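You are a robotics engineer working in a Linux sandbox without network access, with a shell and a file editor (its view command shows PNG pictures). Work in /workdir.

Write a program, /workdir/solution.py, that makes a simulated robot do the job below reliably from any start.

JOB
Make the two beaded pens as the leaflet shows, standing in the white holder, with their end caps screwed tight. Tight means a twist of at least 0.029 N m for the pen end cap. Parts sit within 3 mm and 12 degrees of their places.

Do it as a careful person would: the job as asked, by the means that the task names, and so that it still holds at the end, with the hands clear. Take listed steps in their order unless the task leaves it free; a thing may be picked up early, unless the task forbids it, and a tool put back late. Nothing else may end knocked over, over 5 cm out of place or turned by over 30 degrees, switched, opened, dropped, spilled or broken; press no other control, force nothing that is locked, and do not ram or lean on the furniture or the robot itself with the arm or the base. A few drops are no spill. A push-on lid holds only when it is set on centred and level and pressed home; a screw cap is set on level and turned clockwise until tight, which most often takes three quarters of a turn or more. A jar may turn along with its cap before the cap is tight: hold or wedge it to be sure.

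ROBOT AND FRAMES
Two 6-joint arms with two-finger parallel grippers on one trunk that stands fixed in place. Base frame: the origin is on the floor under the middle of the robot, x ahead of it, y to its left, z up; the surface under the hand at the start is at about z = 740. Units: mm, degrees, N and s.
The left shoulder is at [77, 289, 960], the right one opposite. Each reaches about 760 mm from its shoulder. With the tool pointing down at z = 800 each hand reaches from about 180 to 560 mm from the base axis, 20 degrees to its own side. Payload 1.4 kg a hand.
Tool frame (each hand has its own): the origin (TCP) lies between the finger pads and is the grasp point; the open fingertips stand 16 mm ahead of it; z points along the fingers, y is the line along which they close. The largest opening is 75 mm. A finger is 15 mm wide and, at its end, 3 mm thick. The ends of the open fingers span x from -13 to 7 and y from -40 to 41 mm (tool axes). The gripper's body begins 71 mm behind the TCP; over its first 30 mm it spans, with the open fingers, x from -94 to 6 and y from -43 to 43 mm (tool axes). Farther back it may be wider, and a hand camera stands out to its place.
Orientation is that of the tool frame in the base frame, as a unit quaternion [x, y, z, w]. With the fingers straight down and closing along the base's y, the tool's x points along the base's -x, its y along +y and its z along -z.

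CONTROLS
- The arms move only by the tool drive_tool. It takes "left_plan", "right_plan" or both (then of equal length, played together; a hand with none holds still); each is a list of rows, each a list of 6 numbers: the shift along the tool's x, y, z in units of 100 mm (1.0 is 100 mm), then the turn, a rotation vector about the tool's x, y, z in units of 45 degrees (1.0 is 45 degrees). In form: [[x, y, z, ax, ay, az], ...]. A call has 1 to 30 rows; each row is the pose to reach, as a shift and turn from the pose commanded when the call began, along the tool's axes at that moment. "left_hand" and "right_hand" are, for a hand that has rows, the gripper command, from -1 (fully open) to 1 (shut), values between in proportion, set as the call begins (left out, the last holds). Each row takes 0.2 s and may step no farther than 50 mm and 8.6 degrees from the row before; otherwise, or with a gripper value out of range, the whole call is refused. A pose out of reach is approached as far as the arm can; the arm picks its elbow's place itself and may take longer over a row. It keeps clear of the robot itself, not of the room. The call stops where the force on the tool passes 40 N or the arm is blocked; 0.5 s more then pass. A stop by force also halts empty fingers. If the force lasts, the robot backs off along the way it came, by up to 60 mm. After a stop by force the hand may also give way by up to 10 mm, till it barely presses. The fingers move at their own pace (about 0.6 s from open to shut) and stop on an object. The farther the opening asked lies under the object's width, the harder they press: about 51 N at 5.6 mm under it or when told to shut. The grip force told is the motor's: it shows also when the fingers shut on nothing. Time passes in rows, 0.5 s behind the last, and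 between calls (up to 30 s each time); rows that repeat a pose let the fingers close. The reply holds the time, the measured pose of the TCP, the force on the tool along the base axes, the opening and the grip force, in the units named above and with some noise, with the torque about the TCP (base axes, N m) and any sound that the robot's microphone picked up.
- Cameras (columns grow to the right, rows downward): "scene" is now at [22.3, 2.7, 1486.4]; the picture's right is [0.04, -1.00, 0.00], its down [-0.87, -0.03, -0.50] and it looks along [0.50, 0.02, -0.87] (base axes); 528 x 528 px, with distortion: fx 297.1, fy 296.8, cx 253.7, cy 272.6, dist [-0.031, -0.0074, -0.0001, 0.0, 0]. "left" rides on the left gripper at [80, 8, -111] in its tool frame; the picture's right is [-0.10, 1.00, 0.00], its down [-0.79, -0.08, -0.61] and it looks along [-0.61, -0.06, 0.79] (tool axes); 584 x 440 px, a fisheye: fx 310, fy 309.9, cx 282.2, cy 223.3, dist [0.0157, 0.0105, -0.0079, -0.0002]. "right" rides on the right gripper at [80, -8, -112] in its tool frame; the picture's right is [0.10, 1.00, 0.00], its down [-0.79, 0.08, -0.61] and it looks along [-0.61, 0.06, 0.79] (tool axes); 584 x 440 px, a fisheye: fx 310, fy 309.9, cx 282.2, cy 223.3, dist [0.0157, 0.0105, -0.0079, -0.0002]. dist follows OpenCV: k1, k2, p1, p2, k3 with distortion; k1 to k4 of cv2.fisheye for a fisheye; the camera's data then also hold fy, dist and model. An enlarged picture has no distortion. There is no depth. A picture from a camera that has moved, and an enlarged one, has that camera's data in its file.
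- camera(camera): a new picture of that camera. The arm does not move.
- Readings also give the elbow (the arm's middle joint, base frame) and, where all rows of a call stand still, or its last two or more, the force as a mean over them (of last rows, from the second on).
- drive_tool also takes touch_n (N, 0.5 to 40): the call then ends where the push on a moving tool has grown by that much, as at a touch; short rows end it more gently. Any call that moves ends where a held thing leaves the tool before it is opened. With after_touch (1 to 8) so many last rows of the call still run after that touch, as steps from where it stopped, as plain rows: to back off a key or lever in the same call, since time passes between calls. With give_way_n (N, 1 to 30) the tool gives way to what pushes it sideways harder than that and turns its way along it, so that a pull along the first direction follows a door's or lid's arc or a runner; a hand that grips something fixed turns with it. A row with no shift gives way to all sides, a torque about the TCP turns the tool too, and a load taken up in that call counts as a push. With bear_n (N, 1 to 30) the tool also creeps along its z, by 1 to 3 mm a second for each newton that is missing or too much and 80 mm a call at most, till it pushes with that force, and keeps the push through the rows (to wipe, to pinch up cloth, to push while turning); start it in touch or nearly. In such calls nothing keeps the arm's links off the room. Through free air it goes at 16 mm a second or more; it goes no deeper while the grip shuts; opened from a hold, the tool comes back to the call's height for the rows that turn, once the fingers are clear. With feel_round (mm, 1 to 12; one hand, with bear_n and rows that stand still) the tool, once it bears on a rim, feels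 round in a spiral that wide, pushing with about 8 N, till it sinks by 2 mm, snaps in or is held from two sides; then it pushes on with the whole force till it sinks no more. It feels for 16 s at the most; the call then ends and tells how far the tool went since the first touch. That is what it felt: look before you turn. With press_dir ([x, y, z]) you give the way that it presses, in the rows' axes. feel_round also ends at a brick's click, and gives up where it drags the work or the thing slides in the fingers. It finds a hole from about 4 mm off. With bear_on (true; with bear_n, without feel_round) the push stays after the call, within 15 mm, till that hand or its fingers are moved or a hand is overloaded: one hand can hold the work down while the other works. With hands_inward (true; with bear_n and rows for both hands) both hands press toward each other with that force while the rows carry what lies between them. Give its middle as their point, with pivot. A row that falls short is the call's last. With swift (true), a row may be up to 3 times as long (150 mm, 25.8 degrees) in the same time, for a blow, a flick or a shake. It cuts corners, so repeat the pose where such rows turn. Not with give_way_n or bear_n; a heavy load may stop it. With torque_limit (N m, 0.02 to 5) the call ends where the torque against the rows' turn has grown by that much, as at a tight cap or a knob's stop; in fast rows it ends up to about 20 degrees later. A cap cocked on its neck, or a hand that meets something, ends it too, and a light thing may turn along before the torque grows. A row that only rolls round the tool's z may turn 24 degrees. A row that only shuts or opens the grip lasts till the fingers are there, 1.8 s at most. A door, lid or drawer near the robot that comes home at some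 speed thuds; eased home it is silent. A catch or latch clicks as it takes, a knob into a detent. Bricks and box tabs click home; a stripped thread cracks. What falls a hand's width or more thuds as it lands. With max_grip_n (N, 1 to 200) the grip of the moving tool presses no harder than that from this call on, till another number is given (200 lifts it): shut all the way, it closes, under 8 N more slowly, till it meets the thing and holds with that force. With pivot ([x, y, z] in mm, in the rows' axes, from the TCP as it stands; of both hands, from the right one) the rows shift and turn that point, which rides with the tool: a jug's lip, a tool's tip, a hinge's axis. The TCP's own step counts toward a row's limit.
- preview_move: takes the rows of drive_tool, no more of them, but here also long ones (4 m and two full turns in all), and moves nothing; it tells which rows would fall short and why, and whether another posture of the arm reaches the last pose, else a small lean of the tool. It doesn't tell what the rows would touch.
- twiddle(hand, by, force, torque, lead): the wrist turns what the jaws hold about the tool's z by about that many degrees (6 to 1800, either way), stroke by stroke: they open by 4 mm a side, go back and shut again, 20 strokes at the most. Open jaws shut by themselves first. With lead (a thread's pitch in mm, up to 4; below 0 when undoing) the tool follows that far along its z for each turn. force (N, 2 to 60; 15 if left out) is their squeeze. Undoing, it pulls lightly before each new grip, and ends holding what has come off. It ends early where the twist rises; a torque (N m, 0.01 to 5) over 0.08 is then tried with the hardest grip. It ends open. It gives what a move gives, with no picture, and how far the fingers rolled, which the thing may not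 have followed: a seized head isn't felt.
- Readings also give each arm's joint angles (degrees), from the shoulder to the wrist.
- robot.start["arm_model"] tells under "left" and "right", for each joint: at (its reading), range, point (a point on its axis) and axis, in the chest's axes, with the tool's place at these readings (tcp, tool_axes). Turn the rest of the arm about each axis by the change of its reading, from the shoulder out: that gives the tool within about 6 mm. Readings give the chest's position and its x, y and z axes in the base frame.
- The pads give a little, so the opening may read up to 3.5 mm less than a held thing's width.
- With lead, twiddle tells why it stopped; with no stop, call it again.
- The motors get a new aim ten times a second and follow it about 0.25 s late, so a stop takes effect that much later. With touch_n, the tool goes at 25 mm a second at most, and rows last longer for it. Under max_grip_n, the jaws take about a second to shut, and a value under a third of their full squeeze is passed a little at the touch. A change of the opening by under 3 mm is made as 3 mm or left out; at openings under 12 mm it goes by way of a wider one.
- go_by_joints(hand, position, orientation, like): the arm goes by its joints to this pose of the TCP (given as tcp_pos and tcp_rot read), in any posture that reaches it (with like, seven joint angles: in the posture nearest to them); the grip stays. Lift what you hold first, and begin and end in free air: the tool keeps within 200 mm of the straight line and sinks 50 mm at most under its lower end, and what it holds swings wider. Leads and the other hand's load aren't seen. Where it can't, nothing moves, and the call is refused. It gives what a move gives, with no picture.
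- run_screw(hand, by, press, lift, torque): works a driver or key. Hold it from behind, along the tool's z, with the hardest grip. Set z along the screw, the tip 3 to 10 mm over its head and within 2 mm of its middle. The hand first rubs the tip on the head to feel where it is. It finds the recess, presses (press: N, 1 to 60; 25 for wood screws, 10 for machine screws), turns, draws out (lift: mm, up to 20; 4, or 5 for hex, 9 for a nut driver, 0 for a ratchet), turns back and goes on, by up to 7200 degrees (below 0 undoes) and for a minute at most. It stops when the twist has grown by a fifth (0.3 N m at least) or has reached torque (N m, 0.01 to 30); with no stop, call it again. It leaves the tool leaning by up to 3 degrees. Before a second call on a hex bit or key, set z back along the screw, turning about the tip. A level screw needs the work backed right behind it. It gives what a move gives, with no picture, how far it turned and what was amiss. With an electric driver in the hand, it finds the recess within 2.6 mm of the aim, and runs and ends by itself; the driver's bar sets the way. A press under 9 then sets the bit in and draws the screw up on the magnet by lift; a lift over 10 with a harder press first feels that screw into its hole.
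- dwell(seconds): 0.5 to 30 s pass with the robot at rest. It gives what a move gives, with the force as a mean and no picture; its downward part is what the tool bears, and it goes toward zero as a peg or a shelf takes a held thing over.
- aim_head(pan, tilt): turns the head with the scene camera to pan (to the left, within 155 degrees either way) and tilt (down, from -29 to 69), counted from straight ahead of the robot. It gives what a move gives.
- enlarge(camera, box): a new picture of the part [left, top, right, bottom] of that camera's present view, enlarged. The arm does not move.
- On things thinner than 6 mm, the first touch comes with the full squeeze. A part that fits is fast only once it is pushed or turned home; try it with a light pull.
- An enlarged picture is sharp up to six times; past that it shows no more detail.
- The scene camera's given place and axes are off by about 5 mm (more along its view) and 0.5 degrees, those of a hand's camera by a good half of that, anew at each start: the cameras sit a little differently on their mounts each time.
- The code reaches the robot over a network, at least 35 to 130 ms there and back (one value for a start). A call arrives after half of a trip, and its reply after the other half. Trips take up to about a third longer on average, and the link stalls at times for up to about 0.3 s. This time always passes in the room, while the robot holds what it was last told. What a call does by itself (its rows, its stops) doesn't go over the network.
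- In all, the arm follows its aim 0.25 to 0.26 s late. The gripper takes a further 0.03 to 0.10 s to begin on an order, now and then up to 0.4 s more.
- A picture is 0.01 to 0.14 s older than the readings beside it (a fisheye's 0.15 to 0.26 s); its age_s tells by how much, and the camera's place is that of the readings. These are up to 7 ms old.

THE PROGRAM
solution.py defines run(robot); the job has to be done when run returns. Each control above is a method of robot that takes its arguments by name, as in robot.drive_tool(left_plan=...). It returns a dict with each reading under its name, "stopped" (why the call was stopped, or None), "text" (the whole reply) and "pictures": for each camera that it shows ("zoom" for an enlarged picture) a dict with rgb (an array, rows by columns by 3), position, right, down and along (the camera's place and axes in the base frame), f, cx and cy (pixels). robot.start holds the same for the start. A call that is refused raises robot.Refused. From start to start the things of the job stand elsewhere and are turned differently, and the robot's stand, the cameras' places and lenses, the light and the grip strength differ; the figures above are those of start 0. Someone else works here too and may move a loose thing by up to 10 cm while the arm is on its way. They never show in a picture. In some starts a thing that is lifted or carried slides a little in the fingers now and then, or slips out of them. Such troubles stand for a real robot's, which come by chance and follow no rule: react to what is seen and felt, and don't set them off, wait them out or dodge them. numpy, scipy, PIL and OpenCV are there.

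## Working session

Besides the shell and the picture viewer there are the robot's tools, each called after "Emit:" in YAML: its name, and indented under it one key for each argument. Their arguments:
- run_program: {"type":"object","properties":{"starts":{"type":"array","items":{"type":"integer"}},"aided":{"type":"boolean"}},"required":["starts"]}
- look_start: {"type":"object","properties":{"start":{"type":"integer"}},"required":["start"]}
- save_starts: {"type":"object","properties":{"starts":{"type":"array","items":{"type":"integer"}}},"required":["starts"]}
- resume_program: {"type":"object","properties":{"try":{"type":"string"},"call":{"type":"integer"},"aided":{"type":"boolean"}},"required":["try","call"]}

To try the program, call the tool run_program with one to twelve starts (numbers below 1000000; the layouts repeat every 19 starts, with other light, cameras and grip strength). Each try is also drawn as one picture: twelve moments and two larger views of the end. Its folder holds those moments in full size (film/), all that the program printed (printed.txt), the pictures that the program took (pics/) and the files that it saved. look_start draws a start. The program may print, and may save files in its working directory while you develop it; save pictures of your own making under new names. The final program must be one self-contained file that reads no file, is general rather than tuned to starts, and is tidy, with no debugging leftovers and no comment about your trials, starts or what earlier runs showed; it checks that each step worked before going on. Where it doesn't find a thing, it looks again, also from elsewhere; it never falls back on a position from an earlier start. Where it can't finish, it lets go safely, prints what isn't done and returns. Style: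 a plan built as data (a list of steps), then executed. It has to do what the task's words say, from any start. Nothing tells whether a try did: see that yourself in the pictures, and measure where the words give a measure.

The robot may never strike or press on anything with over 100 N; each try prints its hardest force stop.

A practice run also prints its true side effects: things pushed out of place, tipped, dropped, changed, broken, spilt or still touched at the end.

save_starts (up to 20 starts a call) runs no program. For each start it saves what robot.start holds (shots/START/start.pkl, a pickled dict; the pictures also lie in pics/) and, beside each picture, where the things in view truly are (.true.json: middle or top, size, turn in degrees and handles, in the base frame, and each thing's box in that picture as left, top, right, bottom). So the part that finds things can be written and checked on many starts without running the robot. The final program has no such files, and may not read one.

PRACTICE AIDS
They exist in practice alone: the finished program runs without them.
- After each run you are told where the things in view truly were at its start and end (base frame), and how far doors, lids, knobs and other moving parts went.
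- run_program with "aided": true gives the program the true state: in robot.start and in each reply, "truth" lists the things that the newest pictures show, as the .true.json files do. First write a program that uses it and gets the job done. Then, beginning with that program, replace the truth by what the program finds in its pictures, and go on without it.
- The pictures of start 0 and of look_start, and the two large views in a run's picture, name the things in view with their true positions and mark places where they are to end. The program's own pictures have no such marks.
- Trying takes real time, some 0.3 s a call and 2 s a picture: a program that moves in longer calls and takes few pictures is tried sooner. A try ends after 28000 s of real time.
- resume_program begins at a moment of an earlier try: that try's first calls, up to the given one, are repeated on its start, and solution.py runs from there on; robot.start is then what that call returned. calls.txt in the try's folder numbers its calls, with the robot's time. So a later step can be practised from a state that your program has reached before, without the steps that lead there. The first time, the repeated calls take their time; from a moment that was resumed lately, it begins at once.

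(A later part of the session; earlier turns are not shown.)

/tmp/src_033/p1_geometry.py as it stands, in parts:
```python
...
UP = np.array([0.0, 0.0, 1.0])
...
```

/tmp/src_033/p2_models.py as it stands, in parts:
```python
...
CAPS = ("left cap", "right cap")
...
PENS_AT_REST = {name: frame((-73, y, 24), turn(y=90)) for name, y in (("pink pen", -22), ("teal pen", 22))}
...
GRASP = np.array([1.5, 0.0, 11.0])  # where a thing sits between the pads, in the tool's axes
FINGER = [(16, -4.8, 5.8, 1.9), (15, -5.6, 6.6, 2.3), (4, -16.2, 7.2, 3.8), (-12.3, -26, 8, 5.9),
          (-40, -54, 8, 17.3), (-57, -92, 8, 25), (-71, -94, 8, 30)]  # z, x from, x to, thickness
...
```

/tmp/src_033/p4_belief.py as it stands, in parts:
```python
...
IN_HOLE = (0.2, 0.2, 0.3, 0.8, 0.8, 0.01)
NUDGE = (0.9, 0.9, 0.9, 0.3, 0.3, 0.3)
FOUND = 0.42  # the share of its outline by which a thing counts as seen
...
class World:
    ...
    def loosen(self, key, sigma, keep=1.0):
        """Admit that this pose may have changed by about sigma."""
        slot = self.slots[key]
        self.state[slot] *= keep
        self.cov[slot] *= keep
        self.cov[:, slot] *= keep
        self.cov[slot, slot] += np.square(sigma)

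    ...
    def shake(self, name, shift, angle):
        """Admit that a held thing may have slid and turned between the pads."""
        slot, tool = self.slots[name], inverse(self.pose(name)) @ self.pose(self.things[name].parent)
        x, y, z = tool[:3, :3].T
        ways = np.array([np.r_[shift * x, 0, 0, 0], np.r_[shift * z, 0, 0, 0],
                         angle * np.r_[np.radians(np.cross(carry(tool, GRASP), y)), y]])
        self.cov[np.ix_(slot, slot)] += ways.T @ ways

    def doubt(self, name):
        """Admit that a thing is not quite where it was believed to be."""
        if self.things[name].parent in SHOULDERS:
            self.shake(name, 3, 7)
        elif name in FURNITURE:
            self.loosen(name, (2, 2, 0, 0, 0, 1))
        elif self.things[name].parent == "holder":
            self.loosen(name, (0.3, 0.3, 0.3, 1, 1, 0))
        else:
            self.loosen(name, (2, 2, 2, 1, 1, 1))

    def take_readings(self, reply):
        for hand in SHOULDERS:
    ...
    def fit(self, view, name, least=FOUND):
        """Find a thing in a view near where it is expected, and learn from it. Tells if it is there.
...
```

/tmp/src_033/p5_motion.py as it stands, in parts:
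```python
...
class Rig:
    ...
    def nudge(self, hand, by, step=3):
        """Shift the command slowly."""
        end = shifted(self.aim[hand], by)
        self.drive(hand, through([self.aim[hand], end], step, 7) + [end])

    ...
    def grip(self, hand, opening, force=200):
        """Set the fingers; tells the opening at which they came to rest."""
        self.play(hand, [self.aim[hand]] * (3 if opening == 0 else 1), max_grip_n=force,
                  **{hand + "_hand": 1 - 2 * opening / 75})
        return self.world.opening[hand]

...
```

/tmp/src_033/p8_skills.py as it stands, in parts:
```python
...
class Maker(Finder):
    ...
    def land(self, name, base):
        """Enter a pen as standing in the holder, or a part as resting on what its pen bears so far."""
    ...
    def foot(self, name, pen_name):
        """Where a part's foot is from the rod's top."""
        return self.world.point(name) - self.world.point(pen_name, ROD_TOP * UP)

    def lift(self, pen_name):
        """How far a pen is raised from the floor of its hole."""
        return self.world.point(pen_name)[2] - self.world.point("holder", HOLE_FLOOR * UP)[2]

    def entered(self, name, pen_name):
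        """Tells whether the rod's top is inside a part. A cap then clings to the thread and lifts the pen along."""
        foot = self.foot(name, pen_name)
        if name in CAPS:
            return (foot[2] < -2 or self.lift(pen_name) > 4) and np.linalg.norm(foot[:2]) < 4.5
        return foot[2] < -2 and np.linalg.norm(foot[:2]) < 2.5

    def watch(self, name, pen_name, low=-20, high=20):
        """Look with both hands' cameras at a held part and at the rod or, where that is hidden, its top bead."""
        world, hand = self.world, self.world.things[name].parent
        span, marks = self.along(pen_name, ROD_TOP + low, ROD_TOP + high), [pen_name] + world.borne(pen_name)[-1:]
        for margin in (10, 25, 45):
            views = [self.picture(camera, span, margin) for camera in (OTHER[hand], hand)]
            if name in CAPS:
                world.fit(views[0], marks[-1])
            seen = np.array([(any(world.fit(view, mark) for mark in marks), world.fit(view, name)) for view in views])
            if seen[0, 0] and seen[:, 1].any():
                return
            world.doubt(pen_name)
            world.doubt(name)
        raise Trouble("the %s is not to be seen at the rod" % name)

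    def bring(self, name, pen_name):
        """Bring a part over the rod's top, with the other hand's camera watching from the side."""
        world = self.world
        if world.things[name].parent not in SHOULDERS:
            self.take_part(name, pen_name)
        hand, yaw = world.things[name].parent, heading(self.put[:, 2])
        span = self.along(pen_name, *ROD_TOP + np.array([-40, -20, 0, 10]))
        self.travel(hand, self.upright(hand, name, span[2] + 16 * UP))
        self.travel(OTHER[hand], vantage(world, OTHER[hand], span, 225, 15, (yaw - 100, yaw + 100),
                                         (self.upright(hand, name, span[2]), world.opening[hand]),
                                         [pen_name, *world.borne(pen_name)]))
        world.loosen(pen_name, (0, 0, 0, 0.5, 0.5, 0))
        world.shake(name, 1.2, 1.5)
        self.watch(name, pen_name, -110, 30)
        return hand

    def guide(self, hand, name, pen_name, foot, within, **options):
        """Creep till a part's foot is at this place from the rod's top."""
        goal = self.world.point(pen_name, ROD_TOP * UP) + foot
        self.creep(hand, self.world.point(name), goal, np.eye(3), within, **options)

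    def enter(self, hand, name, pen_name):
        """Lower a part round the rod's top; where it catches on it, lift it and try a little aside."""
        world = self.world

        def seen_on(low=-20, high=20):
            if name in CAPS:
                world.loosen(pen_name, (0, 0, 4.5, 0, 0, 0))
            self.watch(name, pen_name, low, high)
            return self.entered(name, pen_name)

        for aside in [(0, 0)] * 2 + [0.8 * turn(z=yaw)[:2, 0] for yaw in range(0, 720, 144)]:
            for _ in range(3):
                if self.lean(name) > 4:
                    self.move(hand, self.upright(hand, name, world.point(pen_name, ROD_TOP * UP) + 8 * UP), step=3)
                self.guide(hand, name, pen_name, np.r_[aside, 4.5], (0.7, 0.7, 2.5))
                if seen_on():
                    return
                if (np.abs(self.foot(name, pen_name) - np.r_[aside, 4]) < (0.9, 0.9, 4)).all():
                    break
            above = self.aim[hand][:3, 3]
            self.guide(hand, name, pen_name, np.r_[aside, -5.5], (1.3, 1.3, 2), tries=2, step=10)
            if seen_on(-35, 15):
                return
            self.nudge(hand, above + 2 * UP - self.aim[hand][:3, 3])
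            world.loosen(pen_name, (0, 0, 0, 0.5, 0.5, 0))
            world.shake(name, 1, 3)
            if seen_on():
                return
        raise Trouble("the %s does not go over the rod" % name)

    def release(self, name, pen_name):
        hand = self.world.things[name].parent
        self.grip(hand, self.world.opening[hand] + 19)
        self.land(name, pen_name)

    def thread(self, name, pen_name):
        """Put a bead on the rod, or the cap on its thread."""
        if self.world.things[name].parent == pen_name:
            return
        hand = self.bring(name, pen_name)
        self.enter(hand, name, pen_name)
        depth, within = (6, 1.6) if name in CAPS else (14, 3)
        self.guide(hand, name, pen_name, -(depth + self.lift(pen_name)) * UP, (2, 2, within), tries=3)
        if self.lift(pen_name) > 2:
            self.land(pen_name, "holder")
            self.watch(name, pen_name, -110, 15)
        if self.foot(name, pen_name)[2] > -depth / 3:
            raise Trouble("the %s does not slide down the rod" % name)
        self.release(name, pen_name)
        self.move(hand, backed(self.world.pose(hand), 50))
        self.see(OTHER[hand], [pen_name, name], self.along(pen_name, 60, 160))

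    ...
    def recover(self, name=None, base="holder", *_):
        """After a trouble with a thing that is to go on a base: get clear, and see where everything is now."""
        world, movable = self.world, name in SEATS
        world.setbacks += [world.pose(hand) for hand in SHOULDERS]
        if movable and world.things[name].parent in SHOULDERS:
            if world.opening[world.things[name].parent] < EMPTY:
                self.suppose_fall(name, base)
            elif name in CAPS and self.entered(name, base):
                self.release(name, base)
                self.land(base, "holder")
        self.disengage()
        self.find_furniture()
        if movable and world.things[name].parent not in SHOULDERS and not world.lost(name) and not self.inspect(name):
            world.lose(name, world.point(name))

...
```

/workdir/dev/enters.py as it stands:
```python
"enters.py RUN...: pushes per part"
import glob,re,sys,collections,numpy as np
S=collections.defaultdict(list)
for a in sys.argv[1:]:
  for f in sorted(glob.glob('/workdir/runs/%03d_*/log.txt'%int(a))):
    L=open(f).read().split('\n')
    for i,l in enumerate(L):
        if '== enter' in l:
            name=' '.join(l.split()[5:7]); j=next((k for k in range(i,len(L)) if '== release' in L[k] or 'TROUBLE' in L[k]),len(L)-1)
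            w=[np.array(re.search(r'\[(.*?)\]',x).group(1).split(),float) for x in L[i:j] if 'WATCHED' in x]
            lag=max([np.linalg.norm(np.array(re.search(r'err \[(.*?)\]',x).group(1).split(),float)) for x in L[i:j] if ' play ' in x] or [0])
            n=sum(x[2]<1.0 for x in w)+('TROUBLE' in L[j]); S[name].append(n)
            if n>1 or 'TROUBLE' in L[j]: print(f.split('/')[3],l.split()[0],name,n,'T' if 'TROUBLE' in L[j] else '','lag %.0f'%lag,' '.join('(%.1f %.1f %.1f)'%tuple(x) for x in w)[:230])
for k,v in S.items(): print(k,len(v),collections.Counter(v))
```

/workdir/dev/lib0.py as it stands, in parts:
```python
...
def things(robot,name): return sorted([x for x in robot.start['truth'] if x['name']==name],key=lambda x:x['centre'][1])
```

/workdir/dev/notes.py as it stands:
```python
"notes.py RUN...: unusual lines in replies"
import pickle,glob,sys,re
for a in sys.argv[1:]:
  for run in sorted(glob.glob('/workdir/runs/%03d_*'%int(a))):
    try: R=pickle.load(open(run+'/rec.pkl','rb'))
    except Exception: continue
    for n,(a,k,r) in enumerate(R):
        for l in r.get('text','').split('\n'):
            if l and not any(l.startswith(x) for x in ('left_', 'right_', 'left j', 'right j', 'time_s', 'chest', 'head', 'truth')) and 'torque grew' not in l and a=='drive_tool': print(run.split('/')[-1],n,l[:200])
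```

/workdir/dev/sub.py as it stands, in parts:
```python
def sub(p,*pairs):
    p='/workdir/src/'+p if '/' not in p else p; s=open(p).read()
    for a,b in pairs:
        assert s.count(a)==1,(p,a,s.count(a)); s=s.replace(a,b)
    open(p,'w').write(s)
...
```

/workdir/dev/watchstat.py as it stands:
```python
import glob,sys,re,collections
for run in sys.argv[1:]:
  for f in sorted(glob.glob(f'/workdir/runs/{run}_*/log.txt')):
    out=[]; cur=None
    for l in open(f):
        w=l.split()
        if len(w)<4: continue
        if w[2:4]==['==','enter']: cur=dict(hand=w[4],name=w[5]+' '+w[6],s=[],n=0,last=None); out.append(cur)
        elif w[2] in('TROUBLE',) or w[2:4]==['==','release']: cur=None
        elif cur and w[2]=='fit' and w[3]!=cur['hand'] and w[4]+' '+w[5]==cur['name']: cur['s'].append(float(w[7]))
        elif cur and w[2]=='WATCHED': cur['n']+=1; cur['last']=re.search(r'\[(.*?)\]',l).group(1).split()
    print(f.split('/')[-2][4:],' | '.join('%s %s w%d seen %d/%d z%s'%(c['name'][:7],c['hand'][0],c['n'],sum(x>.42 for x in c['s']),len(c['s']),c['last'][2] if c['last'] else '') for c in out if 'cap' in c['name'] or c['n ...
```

```bash
cd /workdir; python3 dev/enters.py 29 33 | cut -c1-260; python3 dev/watchstat.py 029 033 | cut -c1-250
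```

```text
029_start100 522 green round 2  lag 4 (-1.5 -0.7 -0.1) (0.3 0.7 4.6) (0.6 0.0 -3.6)
029_start101 463 orange faceted 2  lag 10 (-0.8 -2.8 8.3) (-1.4 -0.6 2.2) (0.0 1.1 2.4) (0.7 0.2 0.3) (-1.1 2.5 10.3) (-0.7 -0.2 3.0) (0.0 -0.4 -3.8)
029_start101 546 right cap 2  lag 13 (-1.1 -0.6 3.9) (-1.6 0.8 3.8) (-1.5 0.8 3.8) (0.8 1.9 0.6) (-2.2 0.4 6.0) (-1.8 -0.3 3.3) (-1.1 -1.3 2.6) (-0.1 -0.8 4.2) (0.8 0.4 -4.5)
029_start102 148 yellow flower 2  lag 14 (0.6 0.7 5.2) (2.2 -0.4 0.3) (-0.4 0.4 8.2) (-0.3 0.3 5.8) (0.5 -0.2 -7.3)
029_start102 483 orange faceted 2  lag 9 (-0.2 1.1 2.7) (1.5 -0.7 11.8) (-0.3 -0.1 -2.2) (-0.3 -0.0 -5.8)
029_start102 556 right cap 3  lag 12 (-0.4 -0.8 -4.0) (0.2 -9.0 7.3) (-4.8 -3.7 5.8) (1.9 8.3 2.8) (-7.9 0.9 7.1) (2.7 2.3 1.4) (0.6 1.9 5.5) (-0.2 -0.4 -3.8) (-0.0 -0.3 -3.8)
029_start103 136 yellow flower 2  lag 6 (-1.2 -0.7 0.9) (-0.6 -1.2 5.3) (-0.4 -1.2 6.2) (-0.7 -0.3 -5.2)
029_start103 171 pink round 4  lag 15 (0.3 0.4 3.5) (2.7 3.5 -7.5) (1.8 3.4 -0.2) (-0.5 0.7 3.8) (2.0 2.4 0.5) (0.2 0.8 7.9) (1.8 0.2 6.8) (1.6 -0.3 5.9) (0.3 -0.2 -4.3)
029_start105 78 white round 3  lag 7 (1.2 -2.7 5.6) (-0.9 -1.6 4.0) (-0.2 1.0 4.2) (-5.4 6.1 -8.2) (-2.8 4.6 4.4) (2.0 0.9 8.0) (-0.3 0.5 4.7) (-1.6 1.0 -1.5) (-0.1 0.4 5.9) (0.1 0.3 6.1) (0.8 -1.0 -9.9)
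029_start105 217 pink round 2  lag 7 (-0.2 -0.1 -0.8) (-1.5 -0.2 3.3) (-0.9 0.3 4.9) (-0.3 0.1 -10.7)
029_start105 260 left cap 3 T lag 22 (-0.3 -1.3 5.3) (0.2 -1.5 5.2) (0.0 0.7 4.0) (0.7 0.4 -0.6) (-1.2 1.2 6.2) (0.4 0.6 5.6) (1.8 -0.1 -0.7) (3.5 -5.1 6.8) (2.6 6.0 7.0) (3.3 5.4 6.3) (4.9 3.9 5.0)
029_start105 706 right cap 3  lag 9 (-0.5 -0.2 -3.8) (-2.5 5.9 -1.8) (-0.9 0.2 4.1) (-0.8 -0.8 -3.0)
029_start108 72 white round 1 T lag 23 (0.6 -1.6 6.7) (0.7 -2.1 3.7) (-1.2 -0.7 5.3) (1.1 -2.5 1.3) (-2.2 -0.4 10.1) (-0.4 -1.2 4.1) (-0.0 -1.5 4.1) (0.3 -1.6 4.8)
029_start108 167 beige faceted 2  lag 8 (0.3 1.1 4.4) (-2.1 -0.4 0.4) (-0.9 -1.2 4.8) (0.3 0.3 -10.5)
029_start108 463 purple round 2  lag 12 (-0.7 0.0 6.3) (1.3 1.8 0.5) (0.3 1.3 11.6) (-2.4 -0.3 4.1) (-1.2 0.3 7.1) (-0.1 1.2 9.8) (-0.4 0.2 -6.6)
029_start108 513 blue star 2  lag 4 (-1.0 -0.1 0.2) (-0.4 0.4 5.8) (-0.5 0.2 -4.2)
029_start108 616 right cap 2  lag 5 (-1.6 -1.0 2.9) (-1.2 -0.5 3.9) (-1.5 -0.4 0.7) (0.4 0.5 -4.6)
029_start109 69 white round 1 T lag 19 (0.4 0.2 7.1)
029_start110 364 purple round 4  lag 9 (-0.5 0.8 9.2) (-1.0 -0.7 -1.0) (-1.8 -0.8 2.4) (0.2 0.6 -1.6) (-2.4 -1.5 3.2) (1.1 0.3 13.8) (-0.5 -0.2 2.3) (1.6 1.4 3.5) (-0.7 -0.3 4.1) (0.6 0.6 7.0) (0.7 0.3 -0.2) (-0.0 0.0 4.9) (-0.0 -0.1 4.7) (-0.6 -0.5 -6.0)
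029_start110 456 blue star 2  lag 8 (-0.7 -0.5 -5.5) (-1.9 -1.8 7.3) (-1.0 -1.1 6.1) (-0.1 -0.6 -11.5)
029_start111 187 left cap 2  lag 13 (0.6 -0.5 3.3) (2.7 -1.5 0.1) (-0.4 0.2 4.2) (0.4 -0.4 4.1) (-0.2 0.0 -4.0)
029_start113 163 pink round 2  lag 5 (-0.8 -0.2 0.8) (-0.3 0.2 -5.6)
029_start113 440 purple round 2  lag 6 (-1.1 0.4 5.0) (-0.9 0.5 5.0) (-1.4 0.4 -0.0) (0.1 0.3 -3.6)
029_start113 545 green round 2  lag 12 (-1.1 0.0 6.6) (-0.9 -0.1 5.9) (-0.3 -0.4 2.3) (1.9 -1.4 -0.2) (1.4 -1.5 6.7) (-0.1 -0.7 2.8) (-0.6 -0.1 -5.6)
029_start113 593 right cap 2  lag 6 (-2.2 -0.7 0.9) (-0.7 0.4 4.4) (0.3 0.3 -4.5)
029_start99 105 beige faceted 2  lag 5 (-2.9 -2.0 -0.8) (-0.7 -0.6 3.4) (-0.5 -0.3 -6.3)
029_start99 492 green round 2  lag 8 (-0.9 -0.0 2.7) (-0.1 -1.1 6.7) (-0.4 -0.1 -4.3) (-0.5 -0.0 -4.2)
033_start114 198 left cap 3  lag 16 (-1.0 -0.5 3.9) (-1.1 -0.4 2.7) (0.8 -1.2 4.3) (3.5 -2.2 0.6) (0.0 0.3 -4.8) (-0.5 1.0 -4.3)
033_start114 443 purple round 2  lag 14 (-1.0 0.3 4.6) (-0.5 0.7 3.0) (2.3 2.9 -0.5) (-1.4 2.0 5.5) (-0.6 1.0 5.3) (0.3 -0.3 5.3) (1.1 0.3 -5.9)
033_start117 213 left cap 2  lag 12 (0.3 -2.0 3.5) (1.2 -0.0 3.8) (-1.7 2.0 2.3) (3.9 -1.3 0.4) (-0.5 1.3 2.3) (0.5 1.1 6.1) (0.9 0.7 6.2) (0.9 0.6 4.2) (0.9 -0.1 -5.1)
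033_start117 515 orange faceted 2  lag 15 (0.5 0.3 4.9) (2.4 -0.9 0.2) (0.6 -0.6 7.1) (-0.6 0.0 2.8) (-0.2 -0.5 -7.2)
033_start121 70 white round 2  lag 15 (-1.0 -0.2 5.2) (-0.5 -0.4 4.9) (2.4 -1.8 0.2) (1.3 -1.2 6.7) (-0.4 -0.5 3.6) (0.0 -0.5 -6.6)
033_start121 542 green round 2  lag 11 (1.5 -1.2 6.2) (-1.1 0.2 4.2) (2.0 -1.0 10.6) (2.7 -1.3 2.6) (2.2 -0.8 9.4) (-0.4 0.2 -0.6) (-0.1 -0.0 4.5) (0.1 -0.1 -4.9)
033_start125 517 right cap 5  lag 17 (-1.3 -0.6 1.6) (0.0 1.7 5.2) (-0.0 -1.2 4.6) (3.8 3.0 -0.2) (1.7 0.5 4.6) (-0.8 -2.1 6.0) (-0.4 -1.5 5.7) (-0.1 -1.6 4.9) (5.3 3.8 -0.3) (3.9 2.1 6.5) (0.9 -0.5 4.5) (4.6 4.0 -1.4) (2.7 2.5 2.8) (-0.8 -0.5 4.2) (-1.1 -0.7 
033_start126 519 right cap 2  lag 7 (0.1 -0.0 -3.9) (0.0 0.1 -4.0)
white round 26 Counter({np.int64(1): 24, np.int64(3): 1, np.int64(2): 1})
beige faceted 24 Counter({np.int64(1): 22, np.int64(2): 2})
yellow flower 24 Counter({np.int64(1): 22, np.int64(2): 2})
pink round 24 Counter({np.int64(1): 21, np.int64(2): 2, np.int64(4): 1})
left cap 25 Counter({np.int64(1): 21, np.int64(3): 2, np.int64(2): 2})
purple round 24 Counter({np.int64(1): 20, np.int64(2): 3, np.int64(4): 1})
blue star 24 Counter({np.int64(1): 22, np.int64(2): 2})
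orange faceted 24 Counter({np.int64(1): 21, np.int64(2): 3})
green round 23 Counter({np.int64(1): 19, np.int64(2): 4})
right cap 23 Counter({np.int64(1): 16, np.int64(2): 4, np.int64(3): 2, np.int64(5): 1})
start100 left ca l w2 seen 1/2 z-3.89 | right c r w4 seen 4/4 z-4.43
start101 white r l w3 seen 0/3 z-6.31 | left ca l w2 seen 2/2 z-2.05 | purple  r w3 seen 2/3 z-10.82 | orange  l w7 seen 7/7 z-3.82 | right c r w9 seen 9/9 z-4.45
start102 left ca l w2 seen 2/2 z-4.12 | purple  r w4 seen 2/4 z-7.15 | green r l w3 seen 0/3 z-5.85 | right c r w9 seen 14/14 z-3.84
start103 beige f r w2 seen 0/2 z-4.87 | pink ro r w9 seen 5/9 z-4.35 | left ca l w2 seen 2/2 z-3.96 | orange  l w4 seen 3/4 z-2.03 | right c r w2 seen 2/2 z-3.75
start104 beige f r w3 seen 2/3 z-5.05 | left ca l w2 seen 2/2 z-3.77 | right c r w2 seen 2/2 z-4.56
start105 white r l w11 seen 7/11 z-9.88 | left ca l w11 seen 2/13 z4.99 | left ca l w3 seen 2/3 z-4.22 | purple  r w2 seen 1/2 z-10.39 | orange  l w3 seen 0/3 z-3.31 | right c r w4 seen 7/7 z-3.
start108 white r l w8 seen 3/8 z4.75 | white r l w4 seen 3/4 z-3.53 | pink ro r w4 seen 3/4 z-8.89 | left ca l w3 seen 3/3 z-3.8 | purple  r w7 seen 7/7 z-6.64 | green r l w2 seen 1/2 z-4.47 | right c r w4 seen 3/4 z-4.59
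start109 left ca l w2 seen 2/2 z-3.62 | purple  r w2 seen 0/2 z-5.36 | right c r w4 seen 4/4 z-4.28
start110 left ca l w2 seen 0/2 z-2.74 | purple  r w14 seen 14/14 z-5.97 | green r l w2 seen 1/2 z-4.65 | right c r w2 seen 2/2 z-4.21
start111 white r l w3 seen 2/3 z-4.7 | left ca l w5 seen 5/5 z-4.03 | right c r w3 seen 3/3 z-4.21
start113 white r l w2 seen 1/2 z-5.01 | left ca l w3 seen 3/3 z-2.39 | purple  r w4 seen 0/4 z-3.58 | green r l w7 seen 7/7 z-5.63 | right c r w3 seen 3/3 z-4.48
start99 white r l w2 seen 0/2 z-3.63 | pink ro r w2 seen 0/2 z-5.38 | left ca l w2 seen 2/2 z-4.08 | purple  r w2 seen 0/2 z-10.55 | right c r w2 seen 2/2 z-4.43
start114 white r l w2 seen 0/2 z-3.78 | left ca l w6 seen 6/6 z-4.33 | purple  r w7 seen 5/7 z-5.93 | right c r w3 seen 3/3 z-4.
start115 white r l w3 seen 0/3 z-3.57 | beige f r w4 seen 3/4 z-11.72 | left ca l w2 seen 2/2 z-4. | right c r w2 seen 2/2 z-4.37
start116 left ca l w3 seen 3/3 z-4.22 | green r l w2 seen 0/2 z-3.38 | right c r w4 seen 4/4 z-4.54
start117 left ca l w9 seen 6/9 z-5.06 | right c r w3 seen 2/3 z-3.22
start118 left ca l w2 seen 2/2 z-4.28 | purple  r w2 seen 0/2 z-10.16
start119 white r l w4 seen 3/4 z-4.05 | yellow  l w9 seen 9/9 z-7.41 | left ca l w4 seen 4/4 z-4.67 | right c r w3 seen 3/3 z-4.26
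start120 pink ro r w2 seen 0/2 z-4.16 | left ca l w2 seen 2/2 z-4.08 | green r l w3 seen 0/3 z-3.87 | right c r w4 seen 4/4 z-4.42
start121 white r l w6 seen 5/6 z-6.59 | left ca l w4 seen 3/4 z-4.21 | green r l w8 seen 6/8 z-4.91 | right c r w2 seen 2/2 z-4.4
start125 white r l w2 seen 1/2 z-6.93 | pink ro r w3 seen 2/3 z-4.12 | left ca l w2 seen 2/2 z-3.76 | purple  r w3 seen 2/3 z-6.09 | green r l w2 seen 1/2 z-4.55 | right c r w18 seen 4/18 z-2.72
start126 left ca l w4 seen 4/4 z-4.2 | purple  r w6 seen 6/6 z-3.47 | right c r w2 seen 2/2 z-4.01
start127 left ca l w2 seen 2/2 z-4.34 | green r l w2 seen 1/2 z-7.42 | right c r w4 seen 1/4 z-4.66
start131 left ca l w2 seen 2/2 z-3.92 | right c r w4 seen 4/4 z-4.32
```

```bash
cd /workdir; python3 dev/notes.py $(seq 5 33) | grep -i -E "left the tool|thud|slid|heard" | cut -c1-200; echo; grep -h TROUBLE runs/029_*/log.txt runs/033_*/log.txt | cut -c1-120; cat dev/drops.py | head -60; cat dev/moved.py
```

```text
019_start51 57 stopped in row 6 (left hand): the held thing left the tool; the commanded pose is now the measured one
024_start2 86 heard: thud
024_start3 124 heard: thud
024_start4 97 heard: thud
024_start40 92 heard: thud
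024_start6 58 heard: thud
024_start7 64 heard: thud
024_start8 113 heard: thud
024_start9 59 heard: thud
024_start9 92 heard: thud
025_start86 30 stopped in row 7 (right hand): the held thing left the tool; the commanded pose is now the measured one
033_start118 529 stopped in row 9 (left hand): the held thing left the tool; the commanded pose is now the measured one
033_start125 587 heard: thud

 39   46.6 TROUBLE the left arm is held up
373  531.6 TROUBLE the right arm is held up
318  364.9 TROUBLE the left arm is held up
512  673.2 TROUBLE the right arm is held up
736  945.8 TROUBLE the right cap is not where it was
107  129.7 TROUBLE the left arm is held up
 75  102.8 TROUBLE the left arm is held up
222  298.7 TROUBLE the pink pen is not where it was
575  809.8 TROUBLE the fingers missed the right cap
529  789.1 TROUBLE the green round slipped out
582  855.2 TROUBLE the fingers don't come round the green round
626  912.6 TROUBLE the fingers don't come round the green round
671  969.7 TROUBLE the fingers don't come round the green round
716 1023.7 TROUBLE the fingers don't come round the green round
760 1078.0 TROUBLE the fingers don't come round the green round
673  991.3 TROUBLE the fingers missed the right cap
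613  861.2 TROUBLE the right cap is not where it was
644  922.8 TROUBLE the right cap is not where it was
936 1397.0 TROUBLE the right cap is not where it was
976 1478.5 TROUBLE the right cap is not where it was
1010 1556.7 TROUBLE the right cap is not where it was
1047 1629.7 TROUBLE no posture for the right cap
"index of the drop experiment"
import pickle,glob,re,ast,numpy as np
def drops(num=24):
    out=[]
    for run in sorted(glob.glob('/workdir/runs/%03d_*'%num)):
        R=pickle.load(open(run+'/rec.pkl','rb')); cur=None
        for l in open(run+'/log.txt'):
            m=re.match(r' *(\d+) +[\d.]+ (DROP|CHECKPOINT dropped|CHECKPOINT view|NEW) (.*)',l)
            if not m: continue
            n=int(m[1])
            if m[2]=='DROP': cur=dict(run=run.split('/')[-1],name=' '.join(m[3].split()[:2]),at=np.array(m[3][m[3].index('[')+1:-1].split(),float),views=[]); out.append(cur)
            elif m[2]=='CHECKPOINT dropped': cur['ck']=n
            elif m[2]=='CHECKPOINT view': cur['views'].append(n)
            else:
                kind='pen' if 'pen' in cur['name'] else 'cap' if 'cap' in cur['name'] else cur['name'].split()[1]
                c=[t for t in ast.literal_eval(m[3]) if (t['name'].split()[-1]==kind or t['name'].split()[0]==kind) and not(t['centre'][2] in(769,774) and t['tilt']==0)]
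                cur['truth']=c[0] if c else None; cur['first']=ast.literal_eval(m[3])[0]['centre']; cur['aimed']=bool(c) and cur['first']==c[0]['centre']
    return out
if __name__=='__main__':
    for k,d in enumerate(drops()): print(k,d['run'],d['name'],d.get('ck'),d['views'],d.get('aimed'),d.get('truth') and (d['truth']['centre'],d['truth']['tilt'],d['truth']['yaw']))
import functools
@functools.cache
def picfiles(run):
    R=pickle.load(open(f'/workdir/runs/{run}/rec.pkl','rb')); fs=[f for f in sorted(glob.glob(f'/workdir/runs/{run}/pics/*.png')) if '/000_' not in f]
    ns=[n for n,r in enumerate(R) if n and r[0] in('camera','enlarge')]
    assert len(ns)==len(fs),(len(ns),len(fs)); return dict(zip(ns,fs))
"moved.py RUN: furniture moves seen in the truth, stops and troubles"
import pickle,glob,sys,numpy as np,re
for run in sorted(glob.glob('/workdir/runs/%03d_*'%int(sys.argv[1]))):
    R=pickle.load(open(run+'/rec.pkl','rb')); last={}; out=[]
    for n,(a,k,r) in enumerate(R):
        for t in r.get('truth') or []:
            if t['name'] in('pen holder','pen rest','pin board','pen leaflet','capsule leaflet'):
                key=t['name']+('' if t['name']!='pin board' else ' L' if t['centre'][1]>50 else ' R'); c=np.array(t['centre'][:2]+[t['yaw']])
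                if key in last and np.abs(c-last[key]).max()>2.5: out.append('%d %s %s'%(n,key,c-last[key])); last[key]=c
                last.setdefault(key,c)
        if r.get('stopped') and 'torque' not in r['stopped']: out.append('%d %s'%(n,r['stopped'][11:70]))
        for l in r.get('text','').split('\n'):
            if re.search('sound|heard|thud|click|crack',l): out.append('%d %s'%(n,l[:60]))
    print(run.split('/')[-1],len(R),out[:14])
```

```bash
cd /workdir; cp -r src /tmp/src_033b 2>/dev/null; cat > /tmp/e1.py <<'EOF'
exec(open('/workdir/dev/sub.py').read())
sub('p2_models.py',("""FINGER = [(16, -4.8, 5.8, 1.9), (15, -5.6, 6.6, 2.3), (4, -16.2, 7.2, 3.8), (-12.3, -26, 8, 5.9),""",
"""FINGER = [(16, -4.8, 5.8, 1.9), (15, -5.6, 6.6, 2.3), (4, -16.2, 7.2, 3.8), (-12.3, -26, 8, 5.9),"""))
sub('p4_belief.py',("""        elif self.things[name].parent == "holder":
            self.loosen(name, (0.3, 0.3, 0.3, 1, 1, 0))
""","""        elif self.things[name].parent == "holder":
            self.loosen(name, (0.3, 0.3, 0.3, 1, 1, 0))
        elif self.things[name].parent in PENS_AT_REST:
            self.loosen(name, (0, 0, 0.5, 0, 0, 30))
            self.doubt(self.things[name].parent)
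"""))
sub('p8_skills.py',
("""            return (foot[2] < -2 or self.lift(pen_name) > 4) and np.linalg.norm(foot[:2]) < 4.5
""","""            return (foot[2] < -3.3 or self.lift(pen_name) > 5) and np.linalg.norm(foot[:2]) < 4.5
"""),
("""            seen = np.array([(any(world.fit(view, mark) for mark in marks), world.fit(view, name)) for view in views])
            if seen[0, 0] and seen[:, 1].any():
                return
""","""            seen = np.array([(any(world.fit(view, mark) for mark in marks), world.fit(view, name)) for view in views])
            if seen[0, 0] and (seen[0, 1] or seen[1, 1] and world.fit(views[0], hand)):
                return
"""),
("""span, 225, 15, (yaw - 100, yaw + 100),""","""span, 225, 10, (yaw - 128, yaw + 128),"""),
("""            self.guide(hand, name, pen_name, np.r_[aside, -5.5], (1.3, 1.3, 2), tries=2, step=10)
            if seen_on(-35, 15):
                return
            self.nudge(hand, above + 2 * UP - self.aim[hand][:3, 3])
            world.loosen(pen_name, (0, 0, 0, 0.5, 0.5, 0))
            world.shake(name, 1, 3)
""","""            for _ in range(2):
                self.guide(hand, name, pen_name, np.r_[aside, -5.5], (1.3, 1.3, 2), tries=2, step=10)
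                world.loosen(pen_name, SWAY)
                if seen_on(-35, 15):
                    return
                if self.foot(name, pen_name)[2] > -1:
                    break
            self.nudge(hand, above + 2 * UP - self.aim[hand][:3, 3])
            world.loosen(pen_name, SWAY)
            world.shake(name, 1, 3)
"""),
("""        hand = self.world.things[name].parent
        self.grip(hand, self.world.opening[hand] + 19)
        self.land(name, pen_name)
""","""        \"\"\"Let go of a part on the rod; a pen that it has lifted sinks back.\"\"\"
        hand = self.world.things[name].parent
        self.grip(hand, self.world.opening[hand] + 19)
        self.land(name, pen_name)
        if self.lift(pen_name) > 2:
            self.land(pen_name, "holder")
        self.world.loosen(pen_name, SWAY)
"""),
("""        if self.lift(pen_name) > 2:
            self.land(pen_name, "holder")
            self.watch(name, pen_name, -110, 15)
        if self.foot(name, pen_name)[2] > -depth / 3:
""","""        if name not in CAPS and self.foot(name, pen_name)[2] > -depth / 3:
"""),
("""                self.release(name, base)
                self.land(base, "holder")
""","""                self.release(name, base)
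"""),
)
sub('p4_belief.py',("""NUDGE = (0.9""","""SWAY = (0, 0, 0, 1.2, 1.2, 0)  # of a pen in its hole, when it is touched
NUDGE = (0.9"""))
EOF
python3 /tmp/e1.py; grep -n "FINGER = " -A1 src/p2_models.py; ls dev; sed -n 1,80p dev/off.py | cut -c1-220
```

```text
100:FINGER = [(16, -4.8, 5.8, 1.9), (15, -5.6, 6.6, 2.3), (4, -16.2, 7.2, 3.8), (-12.3, -26, 8, 5.9),
101-          (-40, -54, 8, 17.3), (-57, -92, 8, 25), (-71, -94, 8, 30)]  # z, x from, x to, thickness
an6.py
build.py
cal1.pkl
cal1.py
cal2.py
ck.py
drops.py
dry.sh
e1.py
e2.py
e3.py
e4.py
enters.py
fake.py
fake_extra.py
fric.py
hook.py
hues.py
ik2.py
jdata.py
kin.py
lib0.py
mont.py
moved.py
notes.py
off.py
ov.py
raw.py
replay.py
strokes.py
sub.py
t1.py
t10.py
t2.py
t3.py
t4.py
t5.py
t6.py
t7.py
t8.py
t9.py
t9.sh
vis0.py
watchstat.py
x1.py
x10.py
x11.py
x12.py
x2.py
x3.py
x4.py
x5.py
x6.py
x7.py
x8.py
import sys,json,glob,pickle,time
import numpy as np, cv2
np.set_printoptions(precision=2, suppress=True, linewidth=200)
for f in sorted(glob.glob('/workdir/src/p[1-5]*.py')): exec(compile(open(f).read(),f,'exec'),globals())
def loadpic(f):
    p=json.load(open(f[:-4]+'.json')); p['rgb']=cv2.imread(f)[:,:,::-1]; return p
def truth(st):
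    T=json.load(open(f'/workdir/shots/{st%19}/pics/000_scene.true.json'))['things']; out={}
    caps=sorted([x for x in T if x['name']=='pen end cap'],key=lambda x:x['centre'][1])
    for n,c,y in (('right board',caps[0],30),('left board',caps[1],-30)):
        R=turn(z=c['yaw']); out[n]=frame((*(c['centre']-R@[0,y,0])[:2],740),R)
    P=[x for x in T if x['name']=='beadable pen']; R=turn(z=P[0]['yaw'])
    out['rest']=frame((*(np.mean([p['centre'] for p in P],0)-R@[3.5,0,0])[:2],740),R)
    H=[x for x in T if x['name']=='pen holder'][0]; out['holder']=frame((*H['centre'][:2],740),turn(z=H['yaw']))
    return out
def overlay(W,v,names,scale=1,solids=None):
    im=cv2.resize((v.rgb*255).astype(np.uint8),None,fx=scale,fy=scale,interpolation=cv2.INTER_CUBIC); cam=v.camera+' camera'
    for n in names:
        pose=inverse(W.pose(cam))@W.pose(n); o=Outline(v,pose,W.solids(n),W.bodies([m for m in [*W.things,*SHOULDERS] if m!=n],cam))
        for q in v.pixels(carry(pose,o.points)): cv2.circle(im,tuple(int(round(a*16)) for a in (q+.5)*scale-.5),16,(255,0,0) if 'pink' not in n and 'orange' not in n else (0,255,0),-1,cv2.LINE_AA,4)
    return im
def sheet(ims,cols,out='/tmp/m0.png',w=None):
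    if w: ims=[cv2.resize(i,(w,i.shape[0]*w//i.shape[1]),interpolation=cv2.INTER_AREA) for i in ims]
    H=max(i.shape[0] for i in ims);Wd=max(i.shape[1] for i in ims); M=np.zeros((H*((len(ims)+cols-1)//cols),Wd*cols,3),np.uint8)
    for k,i in enumerate(ims): M[k//cols*H:k//cols*H+i.shape[0],k%cols*Wd:k%cols*Wd+i.shape[1]]=i
    cv2.imwrite(out,M[:,:,::-1])
_reg=register
def register(*a):
    r=_reg(*a); LAST[:]=r; return r
LAST=[]
def replay(run,st):
    "yield (W,view) over a lib0 log"
    S=pickle.load(open(f'/workdir/shots/{st%19}/start.pkl','rb')); L=pickle.load(open(run+'/log.pkl','rb'))
    S['pictures']={c:loadpic(f'{run}/pics/000_{c}.png') for c in S['pictures']}
    W=World(S)
    for n,p in truth(st).items(): W.furnish(n,p); W.reset(n,(.5,.5,.02,.02,.02,.3))
    F=iter(sorted(glob.glob(run+'/pics/*.png'))[3:]); cam=None
    for l in L:
        if 'left_tcp_pos' in l: W.take_readings(l)
        for c in l['pics']:
            cam=c if c!='zoom' else cam; f=next(F); v=View(cam,loadpic(f)); v.file=f.split('/')[-1]
            if cam!='scene': W.take_pose(cam,v.read_pose@inverse(W.things[cam+' camera'].seat))
            yield W,v
```

```bash
cd /workdir; cat > /tmp/e2.py <<'EOF'
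exec(open('/workdir/dev/sub.py').read())
sub('p2_models.py',("""FINGER = [(16, -4.8, 5.8, 1.9), (15, -5.6, 6.6, 2.3), (4, -16.2, 7.2, 3.8), (-12.3, -26, 8, 5.9),""",
"""FINGER = [(16, -4.2, 5.8, 1.9), (15, -4.9, 6.6, 2.3), (4, -15.2, 7.2, 3.8), (-12.3, -25.3, 8, 5.9),"""))
sub('p8_skills.py',
("""            if seen[0, 0] and (seen[0, 1] or seen[1, 1] and world.fit(views[0], hand)):
                return
""","""            if not seen[0, 1]:
                world.fit(views[0], hand)
            if seen[0, 0] and seen[:, 1].any():
                return
"""))
EOF
python3 /tmp/e2.py; awk '$1>=517 && $1<=640' runs/033_start118/log.txt | grep -v "plain" | cut -c1-190 | head -120
```

```text
517  766.2    fit right teal pen OK 0.87 [-0.92  0.36 -0.19  0.16 -0.03  0.06]
517  766.2    fit right orange faceted OK 0.97 [  0.06   0.16  -0.23  -0.35   0.22 -21.99]
517  766.2 CHECKPOINT thread orange faceted teal pen
517  766.2 == thread green round teal pen
517  766.2 == bring green round teal pen
517  766.2 == take_part green round teal pen
517  766.2 == park right
518  771.9 play right 17  at [ 357.5 -338.6 1067.1] err [ 0.63  2.3  -2.04] 0.6 F [0.5, 0.0, -0.9] w 26.4 0.0  
519  773.0 play left 1 {'max_grip_n': 200, 'left_hand': 0.28} at [520.4 -39.3 931.7] err [-1.56 -0.32 -4.64] 0.5 F [2.0, -0.7, 0.6] w 27.4 0.0  
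520  777.0 play left 16  at [427.9 252.6 815.8] err [ 0.99 -0.26  1.31] 0.3 F [-1.1, -0.7, 0.5] w 27.4 0.0  
521  777.0    fit left left OK 0.75 [ 0.56  0.06 -0.69  0.07 -0.02  0.02]
521  777.0    fit left left board OK 0.98 [-2.69  0.52 -1.81 -0.33  0.41  0.21]
522  779.5 play left 7  at [446.1 252.  779.3] err [-1.88 -0.3  -0.8 ] 0.4 F [-0.3, 0.3, 0.6] w 27.4 0.1  
523  780.8 play left 3  at [449.7 252.  778.5] err [-2.11 -0.02 -0.47] 0.3 F [-0.5, 0.1, 0.0] w 27.4 0.0  
524  780.8    fit left green round OK 0.97 [-1.43 -0.03 -0.05  0.08  0.    0.01]
524  780.8 == seize left green round
525  783.4 play left 3 {'max_grip_n': 15, 'left_hand': 1.0} at [450.6 251.5 778.4] err [-1.01  0.48 -0.67] 0.3 F [-1.2, -0.4, 0.0] w 13.7 14.4  
526  783.4    fit left green round OK 0.94 [0.01 0.05 0.02 0.   0.04 0.  ]
527  786.2 play left 9  at [448.3 253.  798.8] err [-1.81  0.91 -4.89] 0.6 F [-0.2, 0.5, 0.7] w 13.7 14.3  
528  786.2    fit left green round OK 0.91 [-0.09  0.07  0.07 -0.02 -0.24  0.01]
529  789.1 play left 17  at [439.9  54.5 910.2] err [-105.45  117.23  -20.47] 7.8 F [-2.2, 1.0, -0.7] w 0.0 0.3 stopped in row 9 (left hand): the held thing left the tool; the commanded pose
529  789.1 TROUBLE the green round slipped out
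529  789.1 == recover green round teal pen
529  789.1 == suppose_fall green round teal pen
529  789.1 == land green round teal pen
529  789.1 == disengage
530  790.0 play left 1  at [440.1  54.8 910.5] err [0.2 0.3 0.3] 0.0 F [0.1, -1.1, 0.2] w 0.0 0.5  
531  790.9 play right 1  at [ 357.9 -337.3 1067.5] err [0.3 1.2 0. ] 0.3 F [-0.2, -0.2, 0.5] w 26.4 0.1  
531  790.9 == find_furniture
531  790.9 == park left
532  794.5 play left 14  at [ 359.1  339.5 1067.7] err [ 2.06 -2.41 -2.33] 0.4 F [-0.2, -0.7, -0.2] w 0.0 0.1  
532  794.5 == park right
535  795.6 == find left board
536  795.6    fit scene left board OK 1.00 [ 0.57  2.35 -0.54 -0.27  0.01 -0.15]
536  795.6 == find right board
537  795.6    fit scene right board OK 0.98 [-1.87  3.66 -0.59 -0.2   0.11  0.1 ]
537  795.6 == find rest
538  795.6    fit scene rest OK 0.99 [ 0.02  5.02  0.56 -0.31 -0.07 -0.4 ]
538  795.6 == find holder
539  795.6    fit scene holder OK 1.00 [ 0.22  1.69  0.5  -0.01 -0.08 -0.39]
539  795.6 == thread green round teal pen
539  795.6 == bring green round teal pen
539  795.6 == take_part green round teal pen
539  795.6 == retrieve green round
539  795.6 == park right
539  795.6 == park left
540  795.6    refined scene green round 1 0.48 [469.09 191.53 763.41] axis [0. 0. 1.]
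540  795.6    refined scene green round 1 -0.45 [474.05 193.92 756.25] axis [0.01 0.01 1.  ]
540  795.6    refined scene green round 1 -0.48 [565.96 -59.57 786.4 ] axis [ 0. -0.  1.]
540  795.6    refined scene green round 1 0.00 [ 180. -480.  747.] axis [0. 0. 1.]
540  795.6    refined scene green round 1 0.00 [ 180. -468.  747.] axis [0. 0. 1.]
540  795.6    refined scene green round 1 0.00 [ 180. -456.  747.] axis [0. 0. 1.]
540  795.6    refined scene green round 1 0.00 [ 180. -444.  747.] axis [0. 0. 1.]
540  795.6    refined scene green round 1 0.00 [ 180. -432.  747.] axis [0. 0. 1.]
540  795.6    refined scene green round 1 0.00 [ 180. -420.  747.] axis [0. 0. 1.]
540  795.6    refined scene green round 1 0.00 [ 180. -408.  747.] axis [0. 0. 1.]
540  795.6 == examine green round
540  795.6 == park right
541  803.2 play left 13  at [478.1 185.6 823.3] err [0.04 4.75 1.64] 0.6 F [-1.5, 0.4, 0.4] w 0.0 0.3  
542  803.2    fit left left OK 0.98 [-0.43  0.01 -0.25 -0.03  0.    0.01]
542  803.2    fit left left board OK 1.00 [-0.34 -3.74 -1.31 -0.46  0.23  0.07]
543  803.2    refined left green round 1 0.41 [467.34 192.24 762.63] axis [0. 0. 1.]
544  807.8 play left 15  at [459.5 188.2 822.9] err [-0.44 -0.89  1.97] 0.2 F [-0.2, 0.3, 0.7] w 0.0 0.2  
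545  807.8    fit left left OK 0.98 [-0.41 -0.   -0.25 -0.04  0.01  0.01]
545  807.8    fit left left board OK 1.00 [ 0.27 -1.38 -0.54 -0.2  -0.03  0.28]
546  807.8    refined left green round 1 0.84 [466.63 192.35 763.06] axis [-0. -0.  1.]
548  816.0 play left 29  at [473.8 186.7 822.4] err [ 0.44 -0.46  0.61] 0.6 F [0.8, 0.8, -0.3] w 0.0 0.2  
549  816.0    fit left left OK 0.98 [-0.35  0.02 -0.18 -0.01 -0.02  0.  ]
549  816.0    fit left left board OK 0.95 [-0.81 -1.83 -0.35 -1.12  0.61  0.27]
550  816.0    refined left green round 1 1.25 [466.34 193.55 762.46] axis [-0. -0.  1.]
551  820.6 play left 15  at [455.  188.  818.9] err [-0.29 -0.32 -2.04] 0.6 F [0.2, -0.6, -0.2] w 0.0 0.4  
552  820.6    fit left left OK 0.93 [-0.4  -0.02 -0.25 -0.01 -0.05  0.  ]
552  820.6    fit left left board OK 0.98 [-2.04  1.04 -0.53 -0.32  0.24  0.19]
553  820.6    refined left green round 1 1.70 [466.58 192.89 762.93] axis [-0. -0.  1.]
553  820.6 == park right
554  824.3 play left 1 {'max_grip_n': 200, 'left_hand': 0.28} at [454.2 186.1 819.4] err [-0.1  -1.12 -1.23] 0.2 F [0.2, -0.8, 0.3] w 27.0 0.1  
556  831.3 play left 28  at [474.2 177.5 818.9] err [ 0.4  -0.72  2.09] 0.8 F [-1.6, 0.4, -0.4] w 27.0 0.0  
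557  831.3    fit left left OK 0.77 [ 0.74  0.04 -0.45  0.08 -0.04  0.03]
557  831.3    fit left green round OK 1.00 [-2.78  1.36  1.3  -0.05  0.08 -0.18]
558  833.7 play left 7  at [466.2 184.9 779.5] err [ 0.31 -2.57  1.96] 0.6 F [-0.4, -0.4, 0.5] w 27.0 0.0  
559  835.1 play left 3  at [466.2 185.4 779. ] err [ 0.86 -5.47  6.15] 0.9 F [1.6, -1.4, 3.8] w 27.0 0.2  
560  836.3 play left 3  at [466.4 185.9 778.5] err [ 1.69 -7.86  9.88] 1.3 F [1.2, -2.2, 5.5] w 27.0 0.2  
561  837.4 play left 2  at [466.4 186.1 778.4] err [ 2.56 -8.9  12.  ] 1.5 F [0.7, -3.5, 5.6] w 27.0 0.3  
562  837.4    fit left green round OK 1.00 [-2.08 -1.72 -1.57 -0.04  0.04  0.01]
563  838.9 play left 2  at [466.7 186.5 776.3] err [ 3.43 -6.75  9.18] 1.6 F [-3.4, -0.5, 4.0] w 27.0 0.1  
564  840.1 play left 3  at [467.2 186.6 776.3] err [ 5.44 -8.9  12.  ] 1.8 F [0.6, -3.2, 6.6] w 26.9 0.0  
565  841.2 play left 2  at [466.8 186.5 776.1] err [ 7.4 -9.1 11.9] 2.1 F [0.1, -2.5, 5.0] w 26.9 0.0  
566  841.2    fit left green round OK 1.00 [-0.89 -0.24  0.15  0.03 -0.06  0.  ]
567  842.5 play left 2  at [466.9 186.6 776.1] err [ 8.79 -8.42 12.07] 2.5 F [0.6, -1.5, 4.0] w 26.9 0.1  
568  843.6 play left 2  at [466.8 186.7 776.1] err [ 9.  -8.9 12. ] 2.6 F [0.6, -2.5, 4.9] w 26.9 0.1  
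569  844.7 play left 2  at [466.8 186.7 776.1] err [ 9. -9. 12.] 2.6 F [1.9, -2.6, 5.1] w 26.9 0.1  
570  844.7    fit left green round OK 1.00 [-0.4  -0.2   0.24  0.04 -0.05 -0.  ]
571  846.0 play left 2  at [466.9 186.8 776. ] err [ 9.68 -8.27 11.91] 2.6 F [0.4, -1.6, 4.3] w 26.9 0.0  
572  847.0 play left 2  at [466.9 186.8 776.1] err [ 9.  -9.  12.1] 2.6 F [0.5, -1.3, 4.0] w 26.9 0.1  
573  848.1 play left 2  at [467.  186.8 776.1] err [ 9.1 -8.9 12. ] 2.7 F [1.3, -2.1, 5.0] w 26.9 0.1  
574  848.1    fit left green round OK 1.00 [-0.31 -0.16 -0.02  0.06 -0.02  0.03]
575  849.5 play left 2  at [466.9 186.7 776.1] err [ 9.74 -8.41 12.04] 2.7 F [1.2, -2.2, 4.6] w 26.9 0.0  
576  850.6 play left 2  at [466.9 186.9 776. ] err [ 9.  -8.8 11.9] 2.7 F [1.2, -1.8, 4.4] w 26.9 0.1  
577  851.7 play left 2  at [466.9 186.9 776. ] err [ 9. -9. 12.] 2.8 F [2.0, -2.4, 4.3] w 26.9 0.0  
578  851.7    fit left green round OK 1.00 [-0.15 -0.16  0.02  0.06 -0.02  0.02]
579  853.0 play left 2  at [466.7 186.7 776.2] err [ 9.49 -8.44 12.03] 2.8 F [1.5, -1.3, 3.7] w 26.9 0.2  
580  854.1 play left 2  at [466.8 186.9 776. ] err [ 9.1 -8.8 11.8] 2.8 F [1.3, -0.5, 4.3] w 26.9 0.1  
581  855.2 play left 2  at [466.7 187.  776. ] err [ 8.9 -8.9 12. ] 2.8 F [-0.8, -1.4, 4.6] w 26.9 0.1  
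582  855.2    fit left green round OK 1.00 [-0.24 -0.01 -0.02  0.05 -0.02  0.02]
582  855.2 TROUBLE the fingers don't come round the green round
582  855.2 == recover green round teal pen
582  855.2 == disengage
583  856.6 play left 2  at [466.8 185.4 777.4] err [ 0.62 -0.8   1.35] 0.4 F [0.1, -0.2, 0.5] w 26.9 0.1  
584  857.4 play right 1  at [ 357.6 -336.6 1066.5] err [ 0.   0.5 -0.1] 0.4 F [0.0, 0.4, 0.5] w 26.4 0.0  
585  858.3 play left 1 {'max_grip_n': 200, 'left_hand': 0.28} at [466.7 185.5 777.2] err [ 0.62 -0.7   1.15] 0.3 F [1.2, 0.3, 0.7] w 26.9 0.1  
586  859.8 play left 4  at [467.9 178.7 815.8] err [-1.51  1.23 -4.07] 0.7 F [-0.1, 0.1, -0.9] w 27.0 0.0  
586  859.8 == find_furniture
586  859.8 == park left
588  867.6 play left 32  at [ 359.5  340.  1068.9] err [ 2.16 -1.22 -0.49] 0.8 F [-1.1, 0.2, -1.5] w 27.0 0.0  
588  867.6 == park right
591  868.7 == find left board
592  868.7    fit scene left board OK 1.00 [-0.71  2.14 -0.52 -0.17  0.   -0.49]
592  868.7 == find right board
593  868.7    fit scene right board OK 0.98 [ 0.26  0.2  -0.43 -0.13  0.09  0.01]
593  868.7 == find rest
```

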